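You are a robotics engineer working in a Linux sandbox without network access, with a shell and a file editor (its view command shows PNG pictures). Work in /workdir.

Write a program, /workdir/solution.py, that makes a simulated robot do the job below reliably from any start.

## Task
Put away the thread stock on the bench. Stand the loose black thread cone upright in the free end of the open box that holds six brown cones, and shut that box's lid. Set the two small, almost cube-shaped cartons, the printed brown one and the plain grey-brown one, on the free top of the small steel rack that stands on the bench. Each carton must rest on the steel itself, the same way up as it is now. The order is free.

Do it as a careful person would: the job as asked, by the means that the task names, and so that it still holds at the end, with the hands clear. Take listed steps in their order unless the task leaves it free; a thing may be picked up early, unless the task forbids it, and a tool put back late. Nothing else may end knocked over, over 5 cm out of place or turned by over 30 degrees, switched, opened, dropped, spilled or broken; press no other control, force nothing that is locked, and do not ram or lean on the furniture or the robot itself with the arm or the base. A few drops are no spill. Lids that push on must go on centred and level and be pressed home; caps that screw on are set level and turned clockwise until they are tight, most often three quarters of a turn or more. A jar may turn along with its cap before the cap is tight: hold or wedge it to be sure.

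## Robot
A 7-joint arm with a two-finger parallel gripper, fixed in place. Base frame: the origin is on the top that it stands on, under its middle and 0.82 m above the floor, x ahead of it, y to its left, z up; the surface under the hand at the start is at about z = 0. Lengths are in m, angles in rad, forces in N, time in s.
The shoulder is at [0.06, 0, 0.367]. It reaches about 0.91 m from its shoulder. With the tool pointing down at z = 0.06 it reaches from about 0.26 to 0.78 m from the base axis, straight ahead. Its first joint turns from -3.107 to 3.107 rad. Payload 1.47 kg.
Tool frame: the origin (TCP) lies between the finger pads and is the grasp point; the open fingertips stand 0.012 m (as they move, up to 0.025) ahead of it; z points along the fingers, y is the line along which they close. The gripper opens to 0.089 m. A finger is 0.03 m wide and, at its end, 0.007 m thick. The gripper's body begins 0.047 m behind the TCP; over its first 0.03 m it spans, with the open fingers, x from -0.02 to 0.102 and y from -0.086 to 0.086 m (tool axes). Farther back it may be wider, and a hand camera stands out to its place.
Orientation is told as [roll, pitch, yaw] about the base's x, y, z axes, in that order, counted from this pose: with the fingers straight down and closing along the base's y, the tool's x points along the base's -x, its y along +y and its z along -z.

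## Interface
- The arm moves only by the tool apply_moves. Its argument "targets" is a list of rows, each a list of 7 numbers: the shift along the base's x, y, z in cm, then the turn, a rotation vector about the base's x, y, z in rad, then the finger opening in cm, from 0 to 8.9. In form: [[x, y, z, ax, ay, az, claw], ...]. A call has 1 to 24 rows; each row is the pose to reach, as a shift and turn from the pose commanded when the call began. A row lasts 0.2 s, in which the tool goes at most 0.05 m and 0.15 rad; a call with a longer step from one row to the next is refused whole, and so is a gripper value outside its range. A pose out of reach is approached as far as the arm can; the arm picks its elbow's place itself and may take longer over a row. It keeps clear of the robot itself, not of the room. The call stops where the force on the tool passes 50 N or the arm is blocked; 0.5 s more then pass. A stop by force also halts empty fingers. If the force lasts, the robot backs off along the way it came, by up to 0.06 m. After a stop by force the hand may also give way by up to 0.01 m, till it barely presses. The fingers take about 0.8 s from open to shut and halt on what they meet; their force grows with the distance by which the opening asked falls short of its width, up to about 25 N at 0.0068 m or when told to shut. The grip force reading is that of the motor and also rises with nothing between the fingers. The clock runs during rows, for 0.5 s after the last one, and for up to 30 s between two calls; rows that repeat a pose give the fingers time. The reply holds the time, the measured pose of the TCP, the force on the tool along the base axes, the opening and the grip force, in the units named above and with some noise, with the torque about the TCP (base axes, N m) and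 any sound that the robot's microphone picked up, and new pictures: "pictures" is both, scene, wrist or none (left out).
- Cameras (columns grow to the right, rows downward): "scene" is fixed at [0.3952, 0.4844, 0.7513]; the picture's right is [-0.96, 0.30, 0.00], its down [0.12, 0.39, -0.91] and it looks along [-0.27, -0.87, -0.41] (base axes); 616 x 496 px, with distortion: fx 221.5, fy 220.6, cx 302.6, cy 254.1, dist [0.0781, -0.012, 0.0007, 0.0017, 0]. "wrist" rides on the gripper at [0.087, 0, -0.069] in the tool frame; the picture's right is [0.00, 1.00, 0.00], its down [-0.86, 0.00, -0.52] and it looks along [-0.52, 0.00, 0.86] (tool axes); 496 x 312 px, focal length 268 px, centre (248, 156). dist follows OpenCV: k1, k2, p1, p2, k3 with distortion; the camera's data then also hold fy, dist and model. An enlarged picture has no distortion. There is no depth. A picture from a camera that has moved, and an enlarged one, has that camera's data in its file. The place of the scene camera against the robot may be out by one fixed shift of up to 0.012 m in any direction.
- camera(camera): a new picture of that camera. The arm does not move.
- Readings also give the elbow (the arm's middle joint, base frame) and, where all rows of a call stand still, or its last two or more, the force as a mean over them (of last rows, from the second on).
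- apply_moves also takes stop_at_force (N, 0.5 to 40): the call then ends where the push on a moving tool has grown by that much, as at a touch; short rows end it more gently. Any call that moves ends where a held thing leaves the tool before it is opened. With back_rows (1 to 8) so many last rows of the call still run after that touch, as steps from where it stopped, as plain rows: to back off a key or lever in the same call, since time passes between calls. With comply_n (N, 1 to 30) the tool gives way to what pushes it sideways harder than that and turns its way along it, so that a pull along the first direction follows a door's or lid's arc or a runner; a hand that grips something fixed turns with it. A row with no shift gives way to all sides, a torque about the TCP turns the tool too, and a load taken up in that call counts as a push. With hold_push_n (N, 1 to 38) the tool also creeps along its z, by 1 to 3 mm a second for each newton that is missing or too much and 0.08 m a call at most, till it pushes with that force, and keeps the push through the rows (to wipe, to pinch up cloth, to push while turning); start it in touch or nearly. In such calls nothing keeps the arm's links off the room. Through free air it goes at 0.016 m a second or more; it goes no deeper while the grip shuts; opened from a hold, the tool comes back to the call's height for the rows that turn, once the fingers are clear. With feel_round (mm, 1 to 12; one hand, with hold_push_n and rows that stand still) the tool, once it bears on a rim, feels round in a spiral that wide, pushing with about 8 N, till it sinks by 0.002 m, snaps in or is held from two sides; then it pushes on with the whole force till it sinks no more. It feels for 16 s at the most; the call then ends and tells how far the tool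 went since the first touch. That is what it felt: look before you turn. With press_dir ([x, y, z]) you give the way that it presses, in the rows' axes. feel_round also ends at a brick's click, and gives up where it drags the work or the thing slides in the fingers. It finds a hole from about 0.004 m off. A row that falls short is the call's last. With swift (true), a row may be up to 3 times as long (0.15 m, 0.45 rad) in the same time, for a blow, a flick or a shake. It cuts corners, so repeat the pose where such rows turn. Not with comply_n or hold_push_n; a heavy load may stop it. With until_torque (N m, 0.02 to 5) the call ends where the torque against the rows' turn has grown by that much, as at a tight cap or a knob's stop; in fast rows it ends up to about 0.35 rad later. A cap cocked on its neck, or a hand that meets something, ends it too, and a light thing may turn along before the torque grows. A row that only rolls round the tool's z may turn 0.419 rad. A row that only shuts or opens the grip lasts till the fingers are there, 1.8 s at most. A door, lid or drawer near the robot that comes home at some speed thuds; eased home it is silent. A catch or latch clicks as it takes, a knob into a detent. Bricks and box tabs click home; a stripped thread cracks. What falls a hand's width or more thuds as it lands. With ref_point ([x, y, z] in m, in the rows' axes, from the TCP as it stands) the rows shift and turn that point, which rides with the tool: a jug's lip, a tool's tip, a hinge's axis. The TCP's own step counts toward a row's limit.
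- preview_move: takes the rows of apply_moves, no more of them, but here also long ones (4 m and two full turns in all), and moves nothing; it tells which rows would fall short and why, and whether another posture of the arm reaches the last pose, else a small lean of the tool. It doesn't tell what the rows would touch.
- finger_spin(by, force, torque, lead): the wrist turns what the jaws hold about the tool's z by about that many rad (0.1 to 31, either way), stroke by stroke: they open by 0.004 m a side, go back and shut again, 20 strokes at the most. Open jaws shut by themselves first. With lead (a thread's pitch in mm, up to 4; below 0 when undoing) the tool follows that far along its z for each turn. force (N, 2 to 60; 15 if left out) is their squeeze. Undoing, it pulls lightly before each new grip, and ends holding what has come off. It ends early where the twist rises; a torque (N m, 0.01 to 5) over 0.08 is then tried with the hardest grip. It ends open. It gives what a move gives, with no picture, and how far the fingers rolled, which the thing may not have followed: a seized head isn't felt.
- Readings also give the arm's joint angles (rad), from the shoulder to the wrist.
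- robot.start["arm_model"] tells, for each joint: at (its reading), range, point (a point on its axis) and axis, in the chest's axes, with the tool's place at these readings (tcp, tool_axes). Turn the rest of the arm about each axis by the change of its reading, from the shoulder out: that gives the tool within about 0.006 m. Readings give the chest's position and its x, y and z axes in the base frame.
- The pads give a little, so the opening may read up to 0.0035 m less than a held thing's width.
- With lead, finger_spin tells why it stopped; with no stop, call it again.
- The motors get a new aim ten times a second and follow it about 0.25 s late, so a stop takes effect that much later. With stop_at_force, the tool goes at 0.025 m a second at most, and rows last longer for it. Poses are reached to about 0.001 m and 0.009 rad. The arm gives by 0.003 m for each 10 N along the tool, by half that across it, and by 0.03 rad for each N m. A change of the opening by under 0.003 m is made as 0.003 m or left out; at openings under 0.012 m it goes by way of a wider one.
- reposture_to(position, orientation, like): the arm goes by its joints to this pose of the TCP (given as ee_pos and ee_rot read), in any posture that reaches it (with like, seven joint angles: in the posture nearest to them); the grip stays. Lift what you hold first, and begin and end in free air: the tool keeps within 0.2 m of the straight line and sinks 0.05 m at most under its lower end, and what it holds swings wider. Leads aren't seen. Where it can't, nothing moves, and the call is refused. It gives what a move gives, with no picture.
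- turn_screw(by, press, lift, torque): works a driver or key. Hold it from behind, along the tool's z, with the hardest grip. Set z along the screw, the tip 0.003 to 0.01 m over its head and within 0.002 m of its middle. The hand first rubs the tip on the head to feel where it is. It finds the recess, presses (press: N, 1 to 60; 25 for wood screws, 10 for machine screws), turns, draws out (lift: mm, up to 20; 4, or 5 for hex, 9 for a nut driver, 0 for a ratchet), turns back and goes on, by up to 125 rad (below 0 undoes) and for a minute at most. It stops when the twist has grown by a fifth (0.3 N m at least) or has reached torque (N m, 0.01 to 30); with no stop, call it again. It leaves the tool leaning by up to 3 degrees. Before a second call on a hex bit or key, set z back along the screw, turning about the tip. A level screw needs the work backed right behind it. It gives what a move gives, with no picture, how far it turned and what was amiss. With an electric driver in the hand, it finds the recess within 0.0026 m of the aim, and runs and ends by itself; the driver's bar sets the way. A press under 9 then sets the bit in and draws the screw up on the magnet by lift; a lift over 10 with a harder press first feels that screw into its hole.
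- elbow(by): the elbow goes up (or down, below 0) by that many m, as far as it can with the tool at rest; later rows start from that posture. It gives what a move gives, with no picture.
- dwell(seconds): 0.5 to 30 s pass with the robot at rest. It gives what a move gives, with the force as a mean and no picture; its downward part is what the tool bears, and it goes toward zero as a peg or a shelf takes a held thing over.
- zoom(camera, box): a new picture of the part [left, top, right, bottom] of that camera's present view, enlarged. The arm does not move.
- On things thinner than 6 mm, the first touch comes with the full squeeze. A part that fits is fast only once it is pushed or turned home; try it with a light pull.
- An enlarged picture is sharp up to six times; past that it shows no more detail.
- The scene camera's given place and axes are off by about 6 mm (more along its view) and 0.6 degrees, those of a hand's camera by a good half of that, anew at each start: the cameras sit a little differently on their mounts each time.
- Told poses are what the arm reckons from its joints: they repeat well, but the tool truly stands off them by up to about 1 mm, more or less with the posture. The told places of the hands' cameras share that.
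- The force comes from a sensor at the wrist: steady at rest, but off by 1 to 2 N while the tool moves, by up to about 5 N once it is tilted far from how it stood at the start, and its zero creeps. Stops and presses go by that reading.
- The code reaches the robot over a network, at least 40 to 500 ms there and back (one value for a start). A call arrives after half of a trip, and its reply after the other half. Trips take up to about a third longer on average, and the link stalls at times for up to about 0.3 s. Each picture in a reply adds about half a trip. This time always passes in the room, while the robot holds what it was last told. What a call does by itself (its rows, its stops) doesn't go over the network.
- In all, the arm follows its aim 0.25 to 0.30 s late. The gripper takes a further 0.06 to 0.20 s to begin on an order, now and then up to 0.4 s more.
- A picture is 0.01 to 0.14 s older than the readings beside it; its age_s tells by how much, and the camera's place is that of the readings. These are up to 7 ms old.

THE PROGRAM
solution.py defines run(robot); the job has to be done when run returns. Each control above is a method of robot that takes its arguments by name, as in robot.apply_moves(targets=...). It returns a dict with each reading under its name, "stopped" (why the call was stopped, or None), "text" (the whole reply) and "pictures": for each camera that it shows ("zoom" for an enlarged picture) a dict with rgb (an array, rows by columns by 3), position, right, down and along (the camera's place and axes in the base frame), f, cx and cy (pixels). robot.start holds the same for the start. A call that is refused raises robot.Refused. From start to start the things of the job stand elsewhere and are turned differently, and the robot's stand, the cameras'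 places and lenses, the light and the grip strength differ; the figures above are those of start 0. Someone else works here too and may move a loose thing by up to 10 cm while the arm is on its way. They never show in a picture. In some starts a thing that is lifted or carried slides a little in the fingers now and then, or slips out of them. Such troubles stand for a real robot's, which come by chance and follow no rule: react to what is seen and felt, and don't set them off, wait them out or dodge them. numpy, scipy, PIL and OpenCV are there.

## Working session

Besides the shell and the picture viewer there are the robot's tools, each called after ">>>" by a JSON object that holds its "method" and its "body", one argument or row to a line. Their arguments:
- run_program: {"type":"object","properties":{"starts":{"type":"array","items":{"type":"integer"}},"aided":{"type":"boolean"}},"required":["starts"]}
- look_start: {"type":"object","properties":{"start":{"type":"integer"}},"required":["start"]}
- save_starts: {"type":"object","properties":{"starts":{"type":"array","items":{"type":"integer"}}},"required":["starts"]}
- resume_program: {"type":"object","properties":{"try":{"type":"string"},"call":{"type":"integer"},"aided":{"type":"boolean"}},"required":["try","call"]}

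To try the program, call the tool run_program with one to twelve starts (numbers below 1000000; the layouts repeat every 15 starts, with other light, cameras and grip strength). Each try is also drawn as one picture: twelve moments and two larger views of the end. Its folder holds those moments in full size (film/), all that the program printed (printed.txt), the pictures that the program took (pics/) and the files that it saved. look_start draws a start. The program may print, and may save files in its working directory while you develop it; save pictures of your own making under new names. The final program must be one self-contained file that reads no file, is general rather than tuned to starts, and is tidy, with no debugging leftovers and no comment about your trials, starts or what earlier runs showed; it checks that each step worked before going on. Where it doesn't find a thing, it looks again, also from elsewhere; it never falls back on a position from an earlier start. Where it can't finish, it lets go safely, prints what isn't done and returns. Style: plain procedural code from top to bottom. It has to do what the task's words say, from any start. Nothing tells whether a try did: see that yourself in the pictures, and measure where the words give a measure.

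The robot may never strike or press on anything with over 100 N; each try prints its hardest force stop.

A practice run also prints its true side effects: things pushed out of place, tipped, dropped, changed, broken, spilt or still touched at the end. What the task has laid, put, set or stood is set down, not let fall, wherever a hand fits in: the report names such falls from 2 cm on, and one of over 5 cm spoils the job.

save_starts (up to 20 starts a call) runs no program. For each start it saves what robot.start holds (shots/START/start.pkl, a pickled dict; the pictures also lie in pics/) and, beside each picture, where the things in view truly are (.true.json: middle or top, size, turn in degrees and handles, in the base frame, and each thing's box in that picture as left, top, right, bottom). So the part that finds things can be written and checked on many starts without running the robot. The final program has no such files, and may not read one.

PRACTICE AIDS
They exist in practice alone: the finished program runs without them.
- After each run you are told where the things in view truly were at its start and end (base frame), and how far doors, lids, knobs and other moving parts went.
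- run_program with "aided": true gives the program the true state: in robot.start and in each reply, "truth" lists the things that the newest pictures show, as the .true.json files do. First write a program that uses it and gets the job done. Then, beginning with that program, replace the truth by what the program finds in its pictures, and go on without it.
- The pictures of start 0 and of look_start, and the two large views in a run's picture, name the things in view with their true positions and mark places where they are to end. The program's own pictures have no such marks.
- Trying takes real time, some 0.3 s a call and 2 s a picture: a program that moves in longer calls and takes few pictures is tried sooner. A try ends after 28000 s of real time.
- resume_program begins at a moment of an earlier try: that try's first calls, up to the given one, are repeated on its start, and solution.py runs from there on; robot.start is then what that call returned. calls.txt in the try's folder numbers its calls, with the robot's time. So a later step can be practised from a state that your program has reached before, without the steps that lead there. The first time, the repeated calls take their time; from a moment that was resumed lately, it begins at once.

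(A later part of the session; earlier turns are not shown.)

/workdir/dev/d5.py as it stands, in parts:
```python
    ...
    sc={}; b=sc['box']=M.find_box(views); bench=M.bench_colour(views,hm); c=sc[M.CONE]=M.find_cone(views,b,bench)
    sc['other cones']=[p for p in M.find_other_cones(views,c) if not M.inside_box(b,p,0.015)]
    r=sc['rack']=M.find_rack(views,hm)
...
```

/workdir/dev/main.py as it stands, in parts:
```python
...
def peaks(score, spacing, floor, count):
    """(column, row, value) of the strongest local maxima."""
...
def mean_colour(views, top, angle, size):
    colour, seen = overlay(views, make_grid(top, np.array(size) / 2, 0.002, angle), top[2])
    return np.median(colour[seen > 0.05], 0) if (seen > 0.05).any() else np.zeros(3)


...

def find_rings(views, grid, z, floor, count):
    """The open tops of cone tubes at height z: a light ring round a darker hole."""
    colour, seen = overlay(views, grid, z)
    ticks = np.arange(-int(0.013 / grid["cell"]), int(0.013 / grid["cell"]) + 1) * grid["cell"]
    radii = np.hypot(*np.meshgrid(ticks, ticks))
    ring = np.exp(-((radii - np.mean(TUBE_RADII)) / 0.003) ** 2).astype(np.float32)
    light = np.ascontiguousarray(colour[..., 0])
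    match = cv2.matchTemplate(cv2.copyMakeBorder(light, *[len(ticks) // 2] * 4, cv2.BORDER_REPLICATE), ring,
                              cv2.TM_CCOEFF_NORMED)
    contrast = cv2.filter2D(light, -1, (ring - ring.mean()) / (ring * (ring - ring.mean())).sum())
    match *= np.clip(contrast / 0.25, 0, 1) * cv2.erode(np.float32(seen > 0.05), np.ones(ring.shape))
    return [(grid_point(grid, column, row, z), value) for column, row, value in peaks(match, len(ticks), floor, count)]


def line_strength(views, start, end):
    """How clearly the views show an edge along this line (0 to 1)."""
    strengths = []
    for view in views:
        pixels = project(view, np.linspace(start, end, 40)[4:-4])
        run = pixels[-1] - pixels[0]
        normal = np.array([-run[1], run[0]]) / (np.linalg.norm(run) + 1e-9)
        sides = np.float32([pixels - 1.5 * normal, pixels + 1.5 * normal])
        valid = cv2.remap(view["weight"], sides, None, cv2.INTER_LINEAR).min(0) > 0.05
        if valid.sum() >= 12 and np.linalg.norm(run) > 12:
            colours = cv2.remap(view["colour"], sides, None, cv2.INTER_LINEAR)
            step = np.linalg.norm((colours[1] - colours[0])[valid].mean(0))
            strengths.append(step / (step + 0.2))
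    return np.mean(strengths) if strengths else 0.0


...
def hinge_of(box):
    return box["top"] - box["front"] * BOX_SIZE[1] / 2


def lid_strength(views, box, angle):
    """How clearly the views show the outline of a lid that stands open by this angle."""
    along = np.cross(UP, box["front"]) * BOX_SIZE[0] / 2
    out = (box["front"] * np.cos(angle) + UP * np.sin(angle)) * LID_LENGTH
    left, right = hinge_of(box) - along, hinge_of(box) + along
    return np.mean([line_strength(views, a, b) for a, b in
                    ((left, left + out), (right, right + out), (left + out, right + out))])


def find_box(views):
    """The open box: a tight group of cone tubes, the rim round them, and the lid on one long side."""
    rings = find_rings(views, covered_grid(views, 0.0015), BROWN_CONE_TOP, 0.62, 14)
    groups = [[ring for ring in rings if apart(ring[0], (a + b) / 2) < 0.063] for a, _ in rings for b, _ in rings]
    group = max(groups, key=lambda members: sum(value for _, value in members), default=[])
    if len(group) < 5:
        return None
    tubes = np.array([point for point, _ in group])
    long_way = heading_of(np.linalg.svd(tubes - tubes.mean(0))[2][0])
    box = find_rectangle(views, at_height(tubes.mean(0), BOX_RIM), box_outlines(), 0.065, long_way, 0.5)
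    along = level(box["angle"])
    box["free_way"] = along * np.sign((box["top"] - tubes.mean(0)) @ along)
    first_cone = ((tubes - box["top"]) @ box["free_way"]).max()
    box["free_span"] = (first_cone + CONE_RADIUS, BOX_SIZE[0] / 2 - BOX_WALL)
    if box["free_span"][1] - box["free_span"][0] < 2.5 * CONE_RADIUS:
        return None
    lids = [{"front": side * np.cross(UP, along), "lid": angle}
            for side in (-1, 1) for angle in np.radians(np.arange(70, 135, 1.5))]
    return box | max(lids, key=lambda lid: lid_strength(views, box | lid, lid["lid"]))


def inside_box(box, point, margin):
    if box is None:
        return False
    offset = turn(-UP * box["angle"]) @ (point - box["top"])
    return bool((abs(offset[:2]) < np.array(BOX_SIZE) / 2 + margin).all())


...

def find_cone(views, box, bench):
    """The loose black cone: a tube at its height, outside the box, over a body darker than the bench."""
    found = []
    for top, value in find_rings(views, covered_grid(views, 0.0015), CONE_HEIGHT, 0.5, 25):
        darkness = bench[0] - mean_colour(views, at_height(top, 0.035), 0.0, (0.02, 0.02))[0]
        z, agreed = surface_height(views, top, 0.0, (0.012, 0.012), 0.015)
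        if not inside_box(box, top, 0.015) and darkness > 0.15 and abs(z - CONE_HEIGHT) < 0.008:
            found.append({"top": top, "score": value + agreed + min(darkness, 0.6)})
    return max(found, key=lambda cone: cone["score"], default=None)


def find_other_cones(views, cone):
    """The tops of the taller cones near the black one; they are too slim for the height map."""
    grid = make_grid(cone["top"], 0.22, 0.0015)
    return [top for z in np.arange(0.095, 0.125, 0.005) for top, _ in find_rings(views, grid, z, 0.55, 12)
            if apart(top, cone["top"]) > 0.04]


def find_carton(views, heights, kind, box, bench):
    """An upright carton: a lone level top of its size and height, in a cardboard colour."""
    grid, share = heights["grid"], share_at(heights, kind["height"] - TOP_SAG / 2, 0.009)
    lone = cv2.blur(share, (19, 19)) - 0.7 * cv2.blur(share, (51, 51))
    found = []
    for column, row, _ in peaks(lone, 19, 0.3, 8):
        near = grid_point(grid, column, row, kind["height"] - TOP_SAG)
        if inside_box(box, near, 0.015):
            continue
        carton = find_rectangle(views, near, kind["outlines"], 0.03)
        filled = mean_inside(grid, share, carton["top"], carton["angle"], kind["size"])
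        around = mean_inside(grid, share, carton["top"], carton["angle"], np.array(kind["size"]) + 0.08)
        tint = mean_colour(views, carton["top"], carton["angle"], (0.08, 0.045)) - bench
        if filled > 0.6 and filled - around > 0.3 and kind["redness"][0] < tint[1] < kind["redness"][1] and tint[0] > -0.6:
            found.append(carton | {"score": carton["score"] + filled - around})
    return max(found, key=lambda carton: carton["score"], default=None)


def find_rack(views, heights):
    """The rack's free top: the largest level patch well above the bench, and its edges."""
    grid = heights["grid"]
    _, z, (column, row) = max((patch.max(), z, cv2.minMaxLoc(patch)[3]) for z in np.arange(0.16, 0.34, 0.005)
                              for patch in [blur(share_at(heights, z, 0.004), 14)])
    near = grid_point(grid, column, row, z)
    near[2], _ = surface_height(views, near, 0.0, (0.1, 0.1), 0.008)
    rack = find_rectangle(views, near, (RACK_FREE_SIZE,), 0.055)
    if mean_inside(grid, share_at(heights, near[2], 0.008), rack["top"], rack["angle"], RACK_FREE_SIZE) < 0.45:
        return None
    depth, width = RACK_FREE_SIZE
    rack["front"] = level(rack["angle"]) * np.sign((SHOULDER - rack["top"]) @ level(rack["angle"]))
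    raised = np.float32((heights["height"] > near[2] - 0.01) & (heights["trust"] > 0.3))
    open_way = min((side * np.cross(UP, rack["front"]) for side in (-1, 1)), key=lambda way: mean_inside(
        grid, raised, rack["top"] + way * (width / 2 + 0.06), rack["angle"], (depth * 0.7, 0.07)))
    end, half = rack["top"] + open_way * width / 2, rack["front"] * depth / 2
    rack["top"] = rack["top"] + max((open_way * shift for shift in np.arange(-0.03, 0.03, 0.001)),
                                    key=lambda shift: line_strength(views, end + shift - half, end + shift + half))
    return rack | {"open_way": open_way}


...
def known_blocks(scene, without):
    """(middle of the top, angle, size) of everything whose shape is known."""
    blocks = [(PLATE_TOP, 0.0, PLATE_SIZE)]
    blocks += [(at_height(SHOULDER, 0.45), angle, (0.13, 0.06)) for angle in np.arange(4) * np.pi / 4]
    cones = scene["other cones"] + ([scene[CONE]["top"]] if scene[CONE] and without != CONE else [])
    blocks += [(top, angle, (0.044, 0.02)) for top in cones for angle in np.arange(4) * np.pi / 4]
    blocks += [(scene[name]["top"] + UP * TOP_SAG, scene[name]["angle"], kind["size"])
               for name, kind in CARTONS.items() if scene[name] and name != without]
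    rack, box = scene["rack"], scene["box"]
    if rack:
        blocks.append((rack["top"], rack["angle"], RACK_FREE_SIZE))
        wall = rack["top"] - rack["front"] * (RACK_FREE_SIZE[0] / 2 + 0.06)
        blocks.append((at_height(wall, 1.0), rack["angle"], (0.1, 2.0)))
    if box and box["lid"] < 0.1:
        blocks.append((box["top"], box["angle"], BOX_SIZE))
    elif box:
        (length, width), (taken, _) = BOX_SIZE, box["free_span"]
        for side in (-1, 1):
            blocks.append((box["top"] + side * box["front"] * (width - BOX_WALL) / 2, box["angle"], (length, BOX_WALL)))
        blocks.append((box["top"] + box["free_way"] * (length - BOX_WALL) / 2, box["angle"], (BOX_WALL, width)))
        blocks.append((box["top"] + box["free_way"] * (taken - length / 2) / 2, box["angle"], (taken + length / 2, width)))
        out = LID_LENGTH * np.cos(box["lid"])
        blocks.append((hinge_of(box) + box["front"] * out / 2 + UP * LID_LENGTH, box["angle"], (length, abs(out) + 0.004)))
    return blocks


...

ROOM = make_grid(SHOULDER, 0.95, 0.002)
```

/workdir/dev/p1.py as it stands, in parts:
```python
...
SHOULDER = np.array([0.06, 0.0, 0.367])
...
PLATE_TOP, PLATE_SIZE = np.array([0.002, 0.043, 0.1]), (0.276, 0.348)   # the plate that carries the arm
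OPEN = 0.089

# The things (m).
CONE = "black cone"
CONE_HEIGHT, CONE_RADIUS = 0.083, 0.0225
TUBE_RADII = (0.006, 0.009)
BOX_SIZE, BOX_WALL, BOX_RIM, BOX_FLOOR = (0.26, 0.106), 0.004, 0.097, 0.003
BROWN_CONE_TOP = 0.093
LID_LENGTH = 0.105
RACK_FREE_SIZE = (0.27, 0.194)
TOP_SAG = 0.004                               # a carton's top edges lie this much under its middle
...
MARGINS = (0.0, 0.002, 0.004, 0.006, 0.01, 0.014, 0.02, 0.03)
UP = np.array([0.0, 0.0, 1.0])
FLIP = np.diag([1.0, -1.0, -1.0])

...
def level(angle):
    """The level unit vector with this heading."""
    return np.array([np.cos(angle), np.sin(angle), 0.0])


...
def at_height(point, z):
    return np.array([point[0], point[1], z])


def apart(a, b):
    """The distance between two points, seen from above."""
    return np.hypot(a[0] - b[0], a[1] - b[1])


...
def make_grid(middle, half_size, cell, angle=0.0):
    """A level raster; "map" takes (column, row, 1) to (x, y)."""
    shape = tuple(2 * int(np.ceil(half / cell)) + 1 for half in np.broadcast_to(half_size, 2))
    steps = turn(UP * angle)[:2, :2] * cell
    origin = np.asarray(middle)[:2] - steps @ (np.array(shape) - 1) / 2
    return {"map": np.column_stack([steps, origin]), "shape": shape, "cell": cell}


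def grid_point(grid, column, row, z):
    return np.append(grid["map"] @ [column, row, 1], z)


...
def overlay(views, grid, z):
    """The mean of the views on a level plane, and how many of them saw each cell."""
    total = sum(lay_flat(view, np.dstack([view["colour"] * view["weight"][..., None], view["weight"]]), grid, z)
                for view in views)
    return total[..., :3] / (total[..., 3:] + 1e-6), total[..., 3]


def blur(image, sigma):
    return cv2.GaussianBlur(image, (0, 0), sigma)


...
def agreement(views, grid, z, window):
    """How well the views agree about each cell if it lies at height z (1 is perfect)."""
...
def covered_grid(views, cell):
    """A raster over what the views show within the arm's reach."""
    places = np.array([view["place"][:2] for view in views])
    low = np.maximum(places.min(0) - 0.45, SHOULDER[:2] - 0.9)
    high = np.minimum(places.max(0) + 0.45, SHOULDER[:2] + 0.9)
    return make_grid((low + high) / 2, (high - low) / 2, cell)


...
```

```bash
cd /workdir/dev; python3 - <<'E'
import re
p1=open('p1.py').read(); p2=open('p2.py').read(); p3=open('p3.py').read()
p1=p1.replace('''OPEN = 0.089
''','''OPEN = 0.089
ROLL_LIMIT = 2.7                              # rad, between the camera's side and the arm's bearing
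BEARING_RANGE = (-2.1, 1.75)                  # rad, the part of the bench that may be searched
''')
p1=p1.replace('''TUBE_RADII = (0.006, 0.009)
''','''CONE_GRASP_HEIGHT, CONE_WIDTH = 0.068, 0.038
TUBE_RADIUS = 0.0076
''')
p1=p1.replace('BROWN_CONE_TOP = 0.093','BROWN_CONE_TOP, OTHER_CONE_TOP = 0.093, 0.107')
p1=p1.replace('RACK_FREE_SIZE = (0.27, 0.194)','RACK_FREE_SIZE = (0.285, 0.194)\nRACK_SLOTS = (-0.038, 0.084)                  # the cartons\' places, from the middle toward the front\nCARTON_GRASP_DEPTH = 0.025')
p1=p1.replace('''UP = np.array([0.0, 0.0, 1.0])
''','''ROOM = {"map": np.array([[0.002, 0.0, -1.0], [0.0, 0.002, -1.0]]), "shape": (1001, 1001), "cell": 0.002}
TRIES = 6
UP = np.array([0.0, 0.0, 1.0])
''')
a=p2.index('def find_rings'); b=p2.index('def line_strength')
p2=p2[:a]+'''def find_tubes(views, grid, z, dark_thread):
    """The open tops of cone tubes at height z: a light ring round a dark hole, and how clear each is."""
    colour, seen = overlay(views, grid, z)
    light = blur(colour[..., 0], max(0.001 / grid["cell"], 0.5))

    def circle(radius):
        shifts = [level(angle)[:2] * radius / grid["cell"] for angle in np.arange(12) * np.pi / 6]
        return np.array([cv2.warpAffine(light, np.column_stack([np.eye(2), shift]), grid["shape"]) for shift in shifts])

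    ring = circle(TUBE_RADIUS)
    score = ring.min(0) - blur(colour[..., 0], 0.002 / grid["cell"])
    if dark_thread:
        score = np.minimum(score, 2 * (ring.mean(0) - np.sort(circle(0.0135), 0)[:8].mean(0)))
    spacing = 2 * int(0.012 / grid["cell"]) + 1
    score *= cv2.erode(np.float32(seen > 0.05), np.ones((spacing, spacing)))
    return [(grid_point(grid, column, row, z), value) for column, row, value in peaks(score, spacing, 0.2, 20)]


'''+p2[b:]
p3=p3.replace('''    rings = find_rings(views, covered_grid(views, 0.0015), BROWN_CONE_TOP, 0.62, 14)
    groups = [[ring for ring in rings if apart(ring[0], (a + b) / 2) < 0.063] for a, _ in rings for b, _ in rings]
''','''    found = find_tubes(views, covered_grid(views, 0.0015), BROWN_CONE_TOP, True)
    groups = [[tube for tube in found if apart(tube[0], (a + b) / 2) < 0.063] for a, _ in found for b, _ in found]
''')
p3=p3.replace('''    if box["free_span"][1] - box["free_span"][0] < 2.5 * CONE_RADIUS:
        return None
''','')
a=p3.index('def find_cone'); b=p3.index('def find_carton')
p3=p3[:a]+'''def find_cone(views, box, bench):
    """The loose black cone: a tube at its height, outside the box, over a body darker than the bench."""
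    found = []
    for top, value in find_tubes(views, covered_grid(views, 0.0015), CONE_HEIGHT, True):
        darkness = bench[0] - mean_colour(views, at_height(top, 0.02), 0.0, (0.02, 0.02))[0]
        agreed = agreement(views, make_grid(top, 0.008, 0.002), CONE_HEIGHT, (5, 5)).mean()
        if not inside_box(box, top, 0.015) and darkness > 0.3 and value * agreed > 0.2:
            found.append({"top": top, "score": value * agreed})
    return max(found, key=lambda cone: cone["score"], default=None)


def find_other_cones(views):
    """The tops of the taller cones on the bench; they are too slim for the height map."""
    tubes = find_tubes(views, covered_grid(views, 0.0015), OTHER_CONE_TOP, False)
    return [top for top, value in tubes if value > 0.4 and apart(top, SHOULDER) > 0.15
            and mean_colour(views, top, 0.0, (0.03, 0.03))[0] > mean_colour(views, top, 0.0, (0.004, 0.004))[0] + 0.6]


'''+p3[b:]
p3=p3.replace('''    end, half = rack["top"] + open_way * width / 2, rack["front"] * depth / 2
    rack["top"] = rack["top"] + max((open_way * shift for shift in np.arange(-0.03, 0.03, 0.001)),
                                    key=lambda shift: line_strength(views, end + shift - half, end + shift + half))
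''','''    for out, along in ((open_way * width / 2, rack["front"] * depth / 2), (rack["front"] * depth / 2, open_way * width / 2)):
        rack["top"] = max((rack["top"] + out / np.linalg.norm(out) * shift for shift in np.arange(-0.02, 0.02, 0.001)),
                          key=lambda top: line_strength(views, top + out - along, top + out + along))
''')
p3=p3.replace('''        wall = rack["top"] - rack["front"] * (RACK_FREE_SIZE[0] / 2 + 0.06)
        blocks.append((at_height(wall, 1.0), rack["angle"], (0.1, 2.0)))
''','''        stock = rack["top"] - rack["open_way"] * (RACK_FREE_SIZE[1] / 2 + 0.06) + UP * 0.1
        blocks.append((stock, rack["angle"], (RACK_FREE_SIZE[0], 0.12)))
        wall = rack["top"] - rack["front"] * (RACK_FREE_SIZE[0] / 2 + 0.1)
        blocks.append((at_height(wall, 1.5), rack["angle"], (0.2, 2.0)))
''')
p3=p3.replace('''        out = LID_LENGTH * np.cos(box["lid"])
        blocks.append((hinge_of(box) + box["front"] * out / 2 + UP * LID_LENGTH, box["angle"], (length, abs(out) + 0.004)))
''','''        for share in np.linspace(0.1, 1.0, 10):
            blocks.append((on_lid(box, box["lid"], share * LID_LENGTH), box["angle"], (length, 0.006)))
''')
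p3=p3.replace('''def lid_strength(''','''def on_lid(box, angle, distance):
    """The point on the lid's middle line, this far from the hinge, when it stands open by this angle."""
    return hinge_of(box) + (box["front"] * np.cos(angle) + UP * np.sin(angle)) * distance


def lid_strength(''')
p3=p3.replace('''    out = (box["front"] * np.cos(angle) + UP * np.sin(angle)) * LID_LENGTH
    left, right = hinge_of(box) - along, hinge_of(box) + along
    return np.mean([line_strength(views, a, b) for a, b in
                    ((left, left + out), (right, right + out), (left + out, right + out))])
''','''    hinge, edge = hinge_of(box), on_lid(box, angle, LID_LENGTH)
    return np.mean([line_strength(views, a, b) for a, b in
                    ((hinge - along, edge - along), (hinge + along, edge + along), (edge - along, edge + along))])
''')
p3=p3.replace('''

ROOM = make_grid(SHOULDER, 0.95, 0.002)
''','')
open('p1.py','w').write(p1); open('p2.py','w').write(p2); open('p3.py','w').write(p3)
E
tail -5 p3.py; cat p1.py p2.py p3.py > main.py; cd ..; sed -i 's/M.find_other_cones(views,c)/M.find_other_cones(views)/' dev/d5.py; python3 dev/d5.py
```

```text
    columns, rows = grid_cells(ROOM, points).round().astype(int).clip(0, ROOM["shape"][0] - 1).T
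    for margin, field in zip(MARGINS[::-1], fields[::-1]):
        if (points[:, 2] > field[rows, columns]).all():
            return margin
    return -0.01
== 0 hinge [-0.2  1.6 -1. ] -0.1 [ 0.003  1.    -0.   ] [-1.     0.003 -0.   ] [0.023 0.126] 106.0 cone [-1.  1.] 0.78 rack [ 0.5 -1. ] 0.271 -90.0 [ 1.  0. -0.]
    [[0.67, -0.239, 0.107], [0.66, -0.159, 0.107], [0.727, -0.566, 0.107], [0.699, -0.567, 0.107], [0.741, -0.564, 0.107], [0.684, -0.569, 0.107], [0.714, -0.566, 0.107], [0.64, -0.57, 0.107], [0.627, -0.572, 0.107], [0.655, -0.57, 0.107], [0.597, -0.573, 0.107], [0.67, -0.569, 0.107], [0.612, -0.572, 0.107], [0.801, -0.56, 0.107]]
    printed brown carton [-1.1  0.6] 1.33 [-0.012  0.038  0.028]
    plain grey carton [-0.   1.5] 1.27 [-0.199 -0.165  0.057]
    t 13.4
== 2 hinge [-0.4  2.3 -1. ] -180.1 [ 0.003  1.    -0.   ] [-1.     0.003  0.   ] [0.023 0.126] 106.0 cone [-0.2  1.5] 1.13 rack [ 1.3 -0.5] 0.269 -90.0 [ 1.  0. -0.]
    [[0.659, -0.157, 0.107], [0.67, -0.238, 0.107], [0.784, -0.561, 0.107], [0.755, -0.562, 0.107], [0.769, -0.561, 0.107], [0.727, -0.564, 0.107], [0.655, -0.57, 0.107], [0.683, -0.567, 0.107], [0.67, -0.568, 0.107], [0.742, -0.562, 0.107], [0.698, -0.567, 0.107], [0.64, -0.57, 0.107], [0.713, -0.565, 0.107], [0.625, -0.57, 0.107], [0.611, -0.571, 0.107], [0.596, -0.571, 0.107]]
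    printed brown carton [-1.1  1.8] 1.35 [-0.038  0.06   0.031]
    plain grey carton [-0.7  2. ] 1.3 [-0.14  -0.13   0.068]
    t 11.9
== 3 hinge [ 1.5 -3.1 -1. ] 91.4 [-1.    -0.024  0.   ] [ 0.024 -1.    -0.   ] [0.019 0.126] 104.5 cone [-0.3  0.2] 0.54 rack [ 1.2 -0.8] 0.27 0.0 [-0.  1. -0.]
    [[0.16, 0.86, 0.107], [0.441, -0.235, 0.107]]
    printed brown carton [ 2.2 -0.8] 1.22 [0.1   0.067 0.036]
    plain grey carton [ 1.8 -0.2] 1.19 [ 0.142 -0.118  0.068]
    t 9.1
== 7 hinge [ 0.1 -0.3 -1. ] 89.9 [-1.     0.003  0.   ] [-0.003 -1.    -0.   ] [0.023 0.126] 106.0 cone [ 0.6 -0.2] 0.96 rack [1.2 1.4] 0.269 -0.5 [ 0.009  1.    -0.   ]
    [[0.161, 0.359, 0.107], [0.241, 0.37, 0.107]]
    printed brown carton [0.6 1.5] 1.23 [0.093 0.082 0.032]
    plain grey carton [0.6 1.7] 1.25 [ 0.057 -0.104  0.071]
    t 14.8
== 11 hinge [-3.8  1.4 -1. ] -0.1 [ 0.003  1.    -0.   ] [-1.     0.003 -0.   ] [0.022 0.126] 106.0 cone [-3.7  0.6] 1.03 rack [-1.2 -0.4] 0.268 -90.0 [ 1.  0. -0.]
    [[0.656, -0.158, 0.107], [0.665, -0.239, 0.107], [0.777, -0.56, 0.107], [0.792, -0.56, 0.107], [0.764, -0.56, 0.107], [0.707, -0.565, 0.107], [0.722, -0.563, 0.107], [0.735, -0.563, 0.107]]
    printed brown carton [-2.5 -0.2] 1.31 [-0.015  0.062  0.032]
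    plain grey carton [-1.2  1.6] 1.23 [-0.091 -0.127  0.066]
    t 13.4
== 12 hinge [ 0.6  1.2 -1. ] 0.4 [-0.006  1.     0.   ] [-1.    -0.006 -0.   ] [0.022 0.126] 106.0 cone [-0.3  0.4] 0.77 rack [ 2.2 -1.1] 0.269 -90.0 [ 1.  0. -0.]
    [[0.609, -0.159, 0.107], [0.62, -0.238, 0.107]]
    printed brown carton [-0.3  0.9] 1.24 [-0.03   0.053  0.033]
    plain grey carton [1.  0.3] 1.26 [ 0.077 -0.133  0.068]
    t 11.8
== 14 hinge [ 0.4 -2.5 -1. ] -0.1 [ 0.003  1.    -0.   ] [-1.     0.003 -0.   ] [0.021 0.126] 92.5 cone [3.  1.3] 0.67 rack [ 1.  -0.7] 0.272 90.0 [ 1.  0. -0.]
    [[0.664, -0.159, 0.107], [0.673, -0.24, 0.107]]
    printed brown carton [ 1.8 -0.4] 1.21 [0.13  0.057 0.03 ]
    plain grey carton [-0.5  1.3] 1.14 [-0.171 -0.143  0.067]
    t 10.8
```

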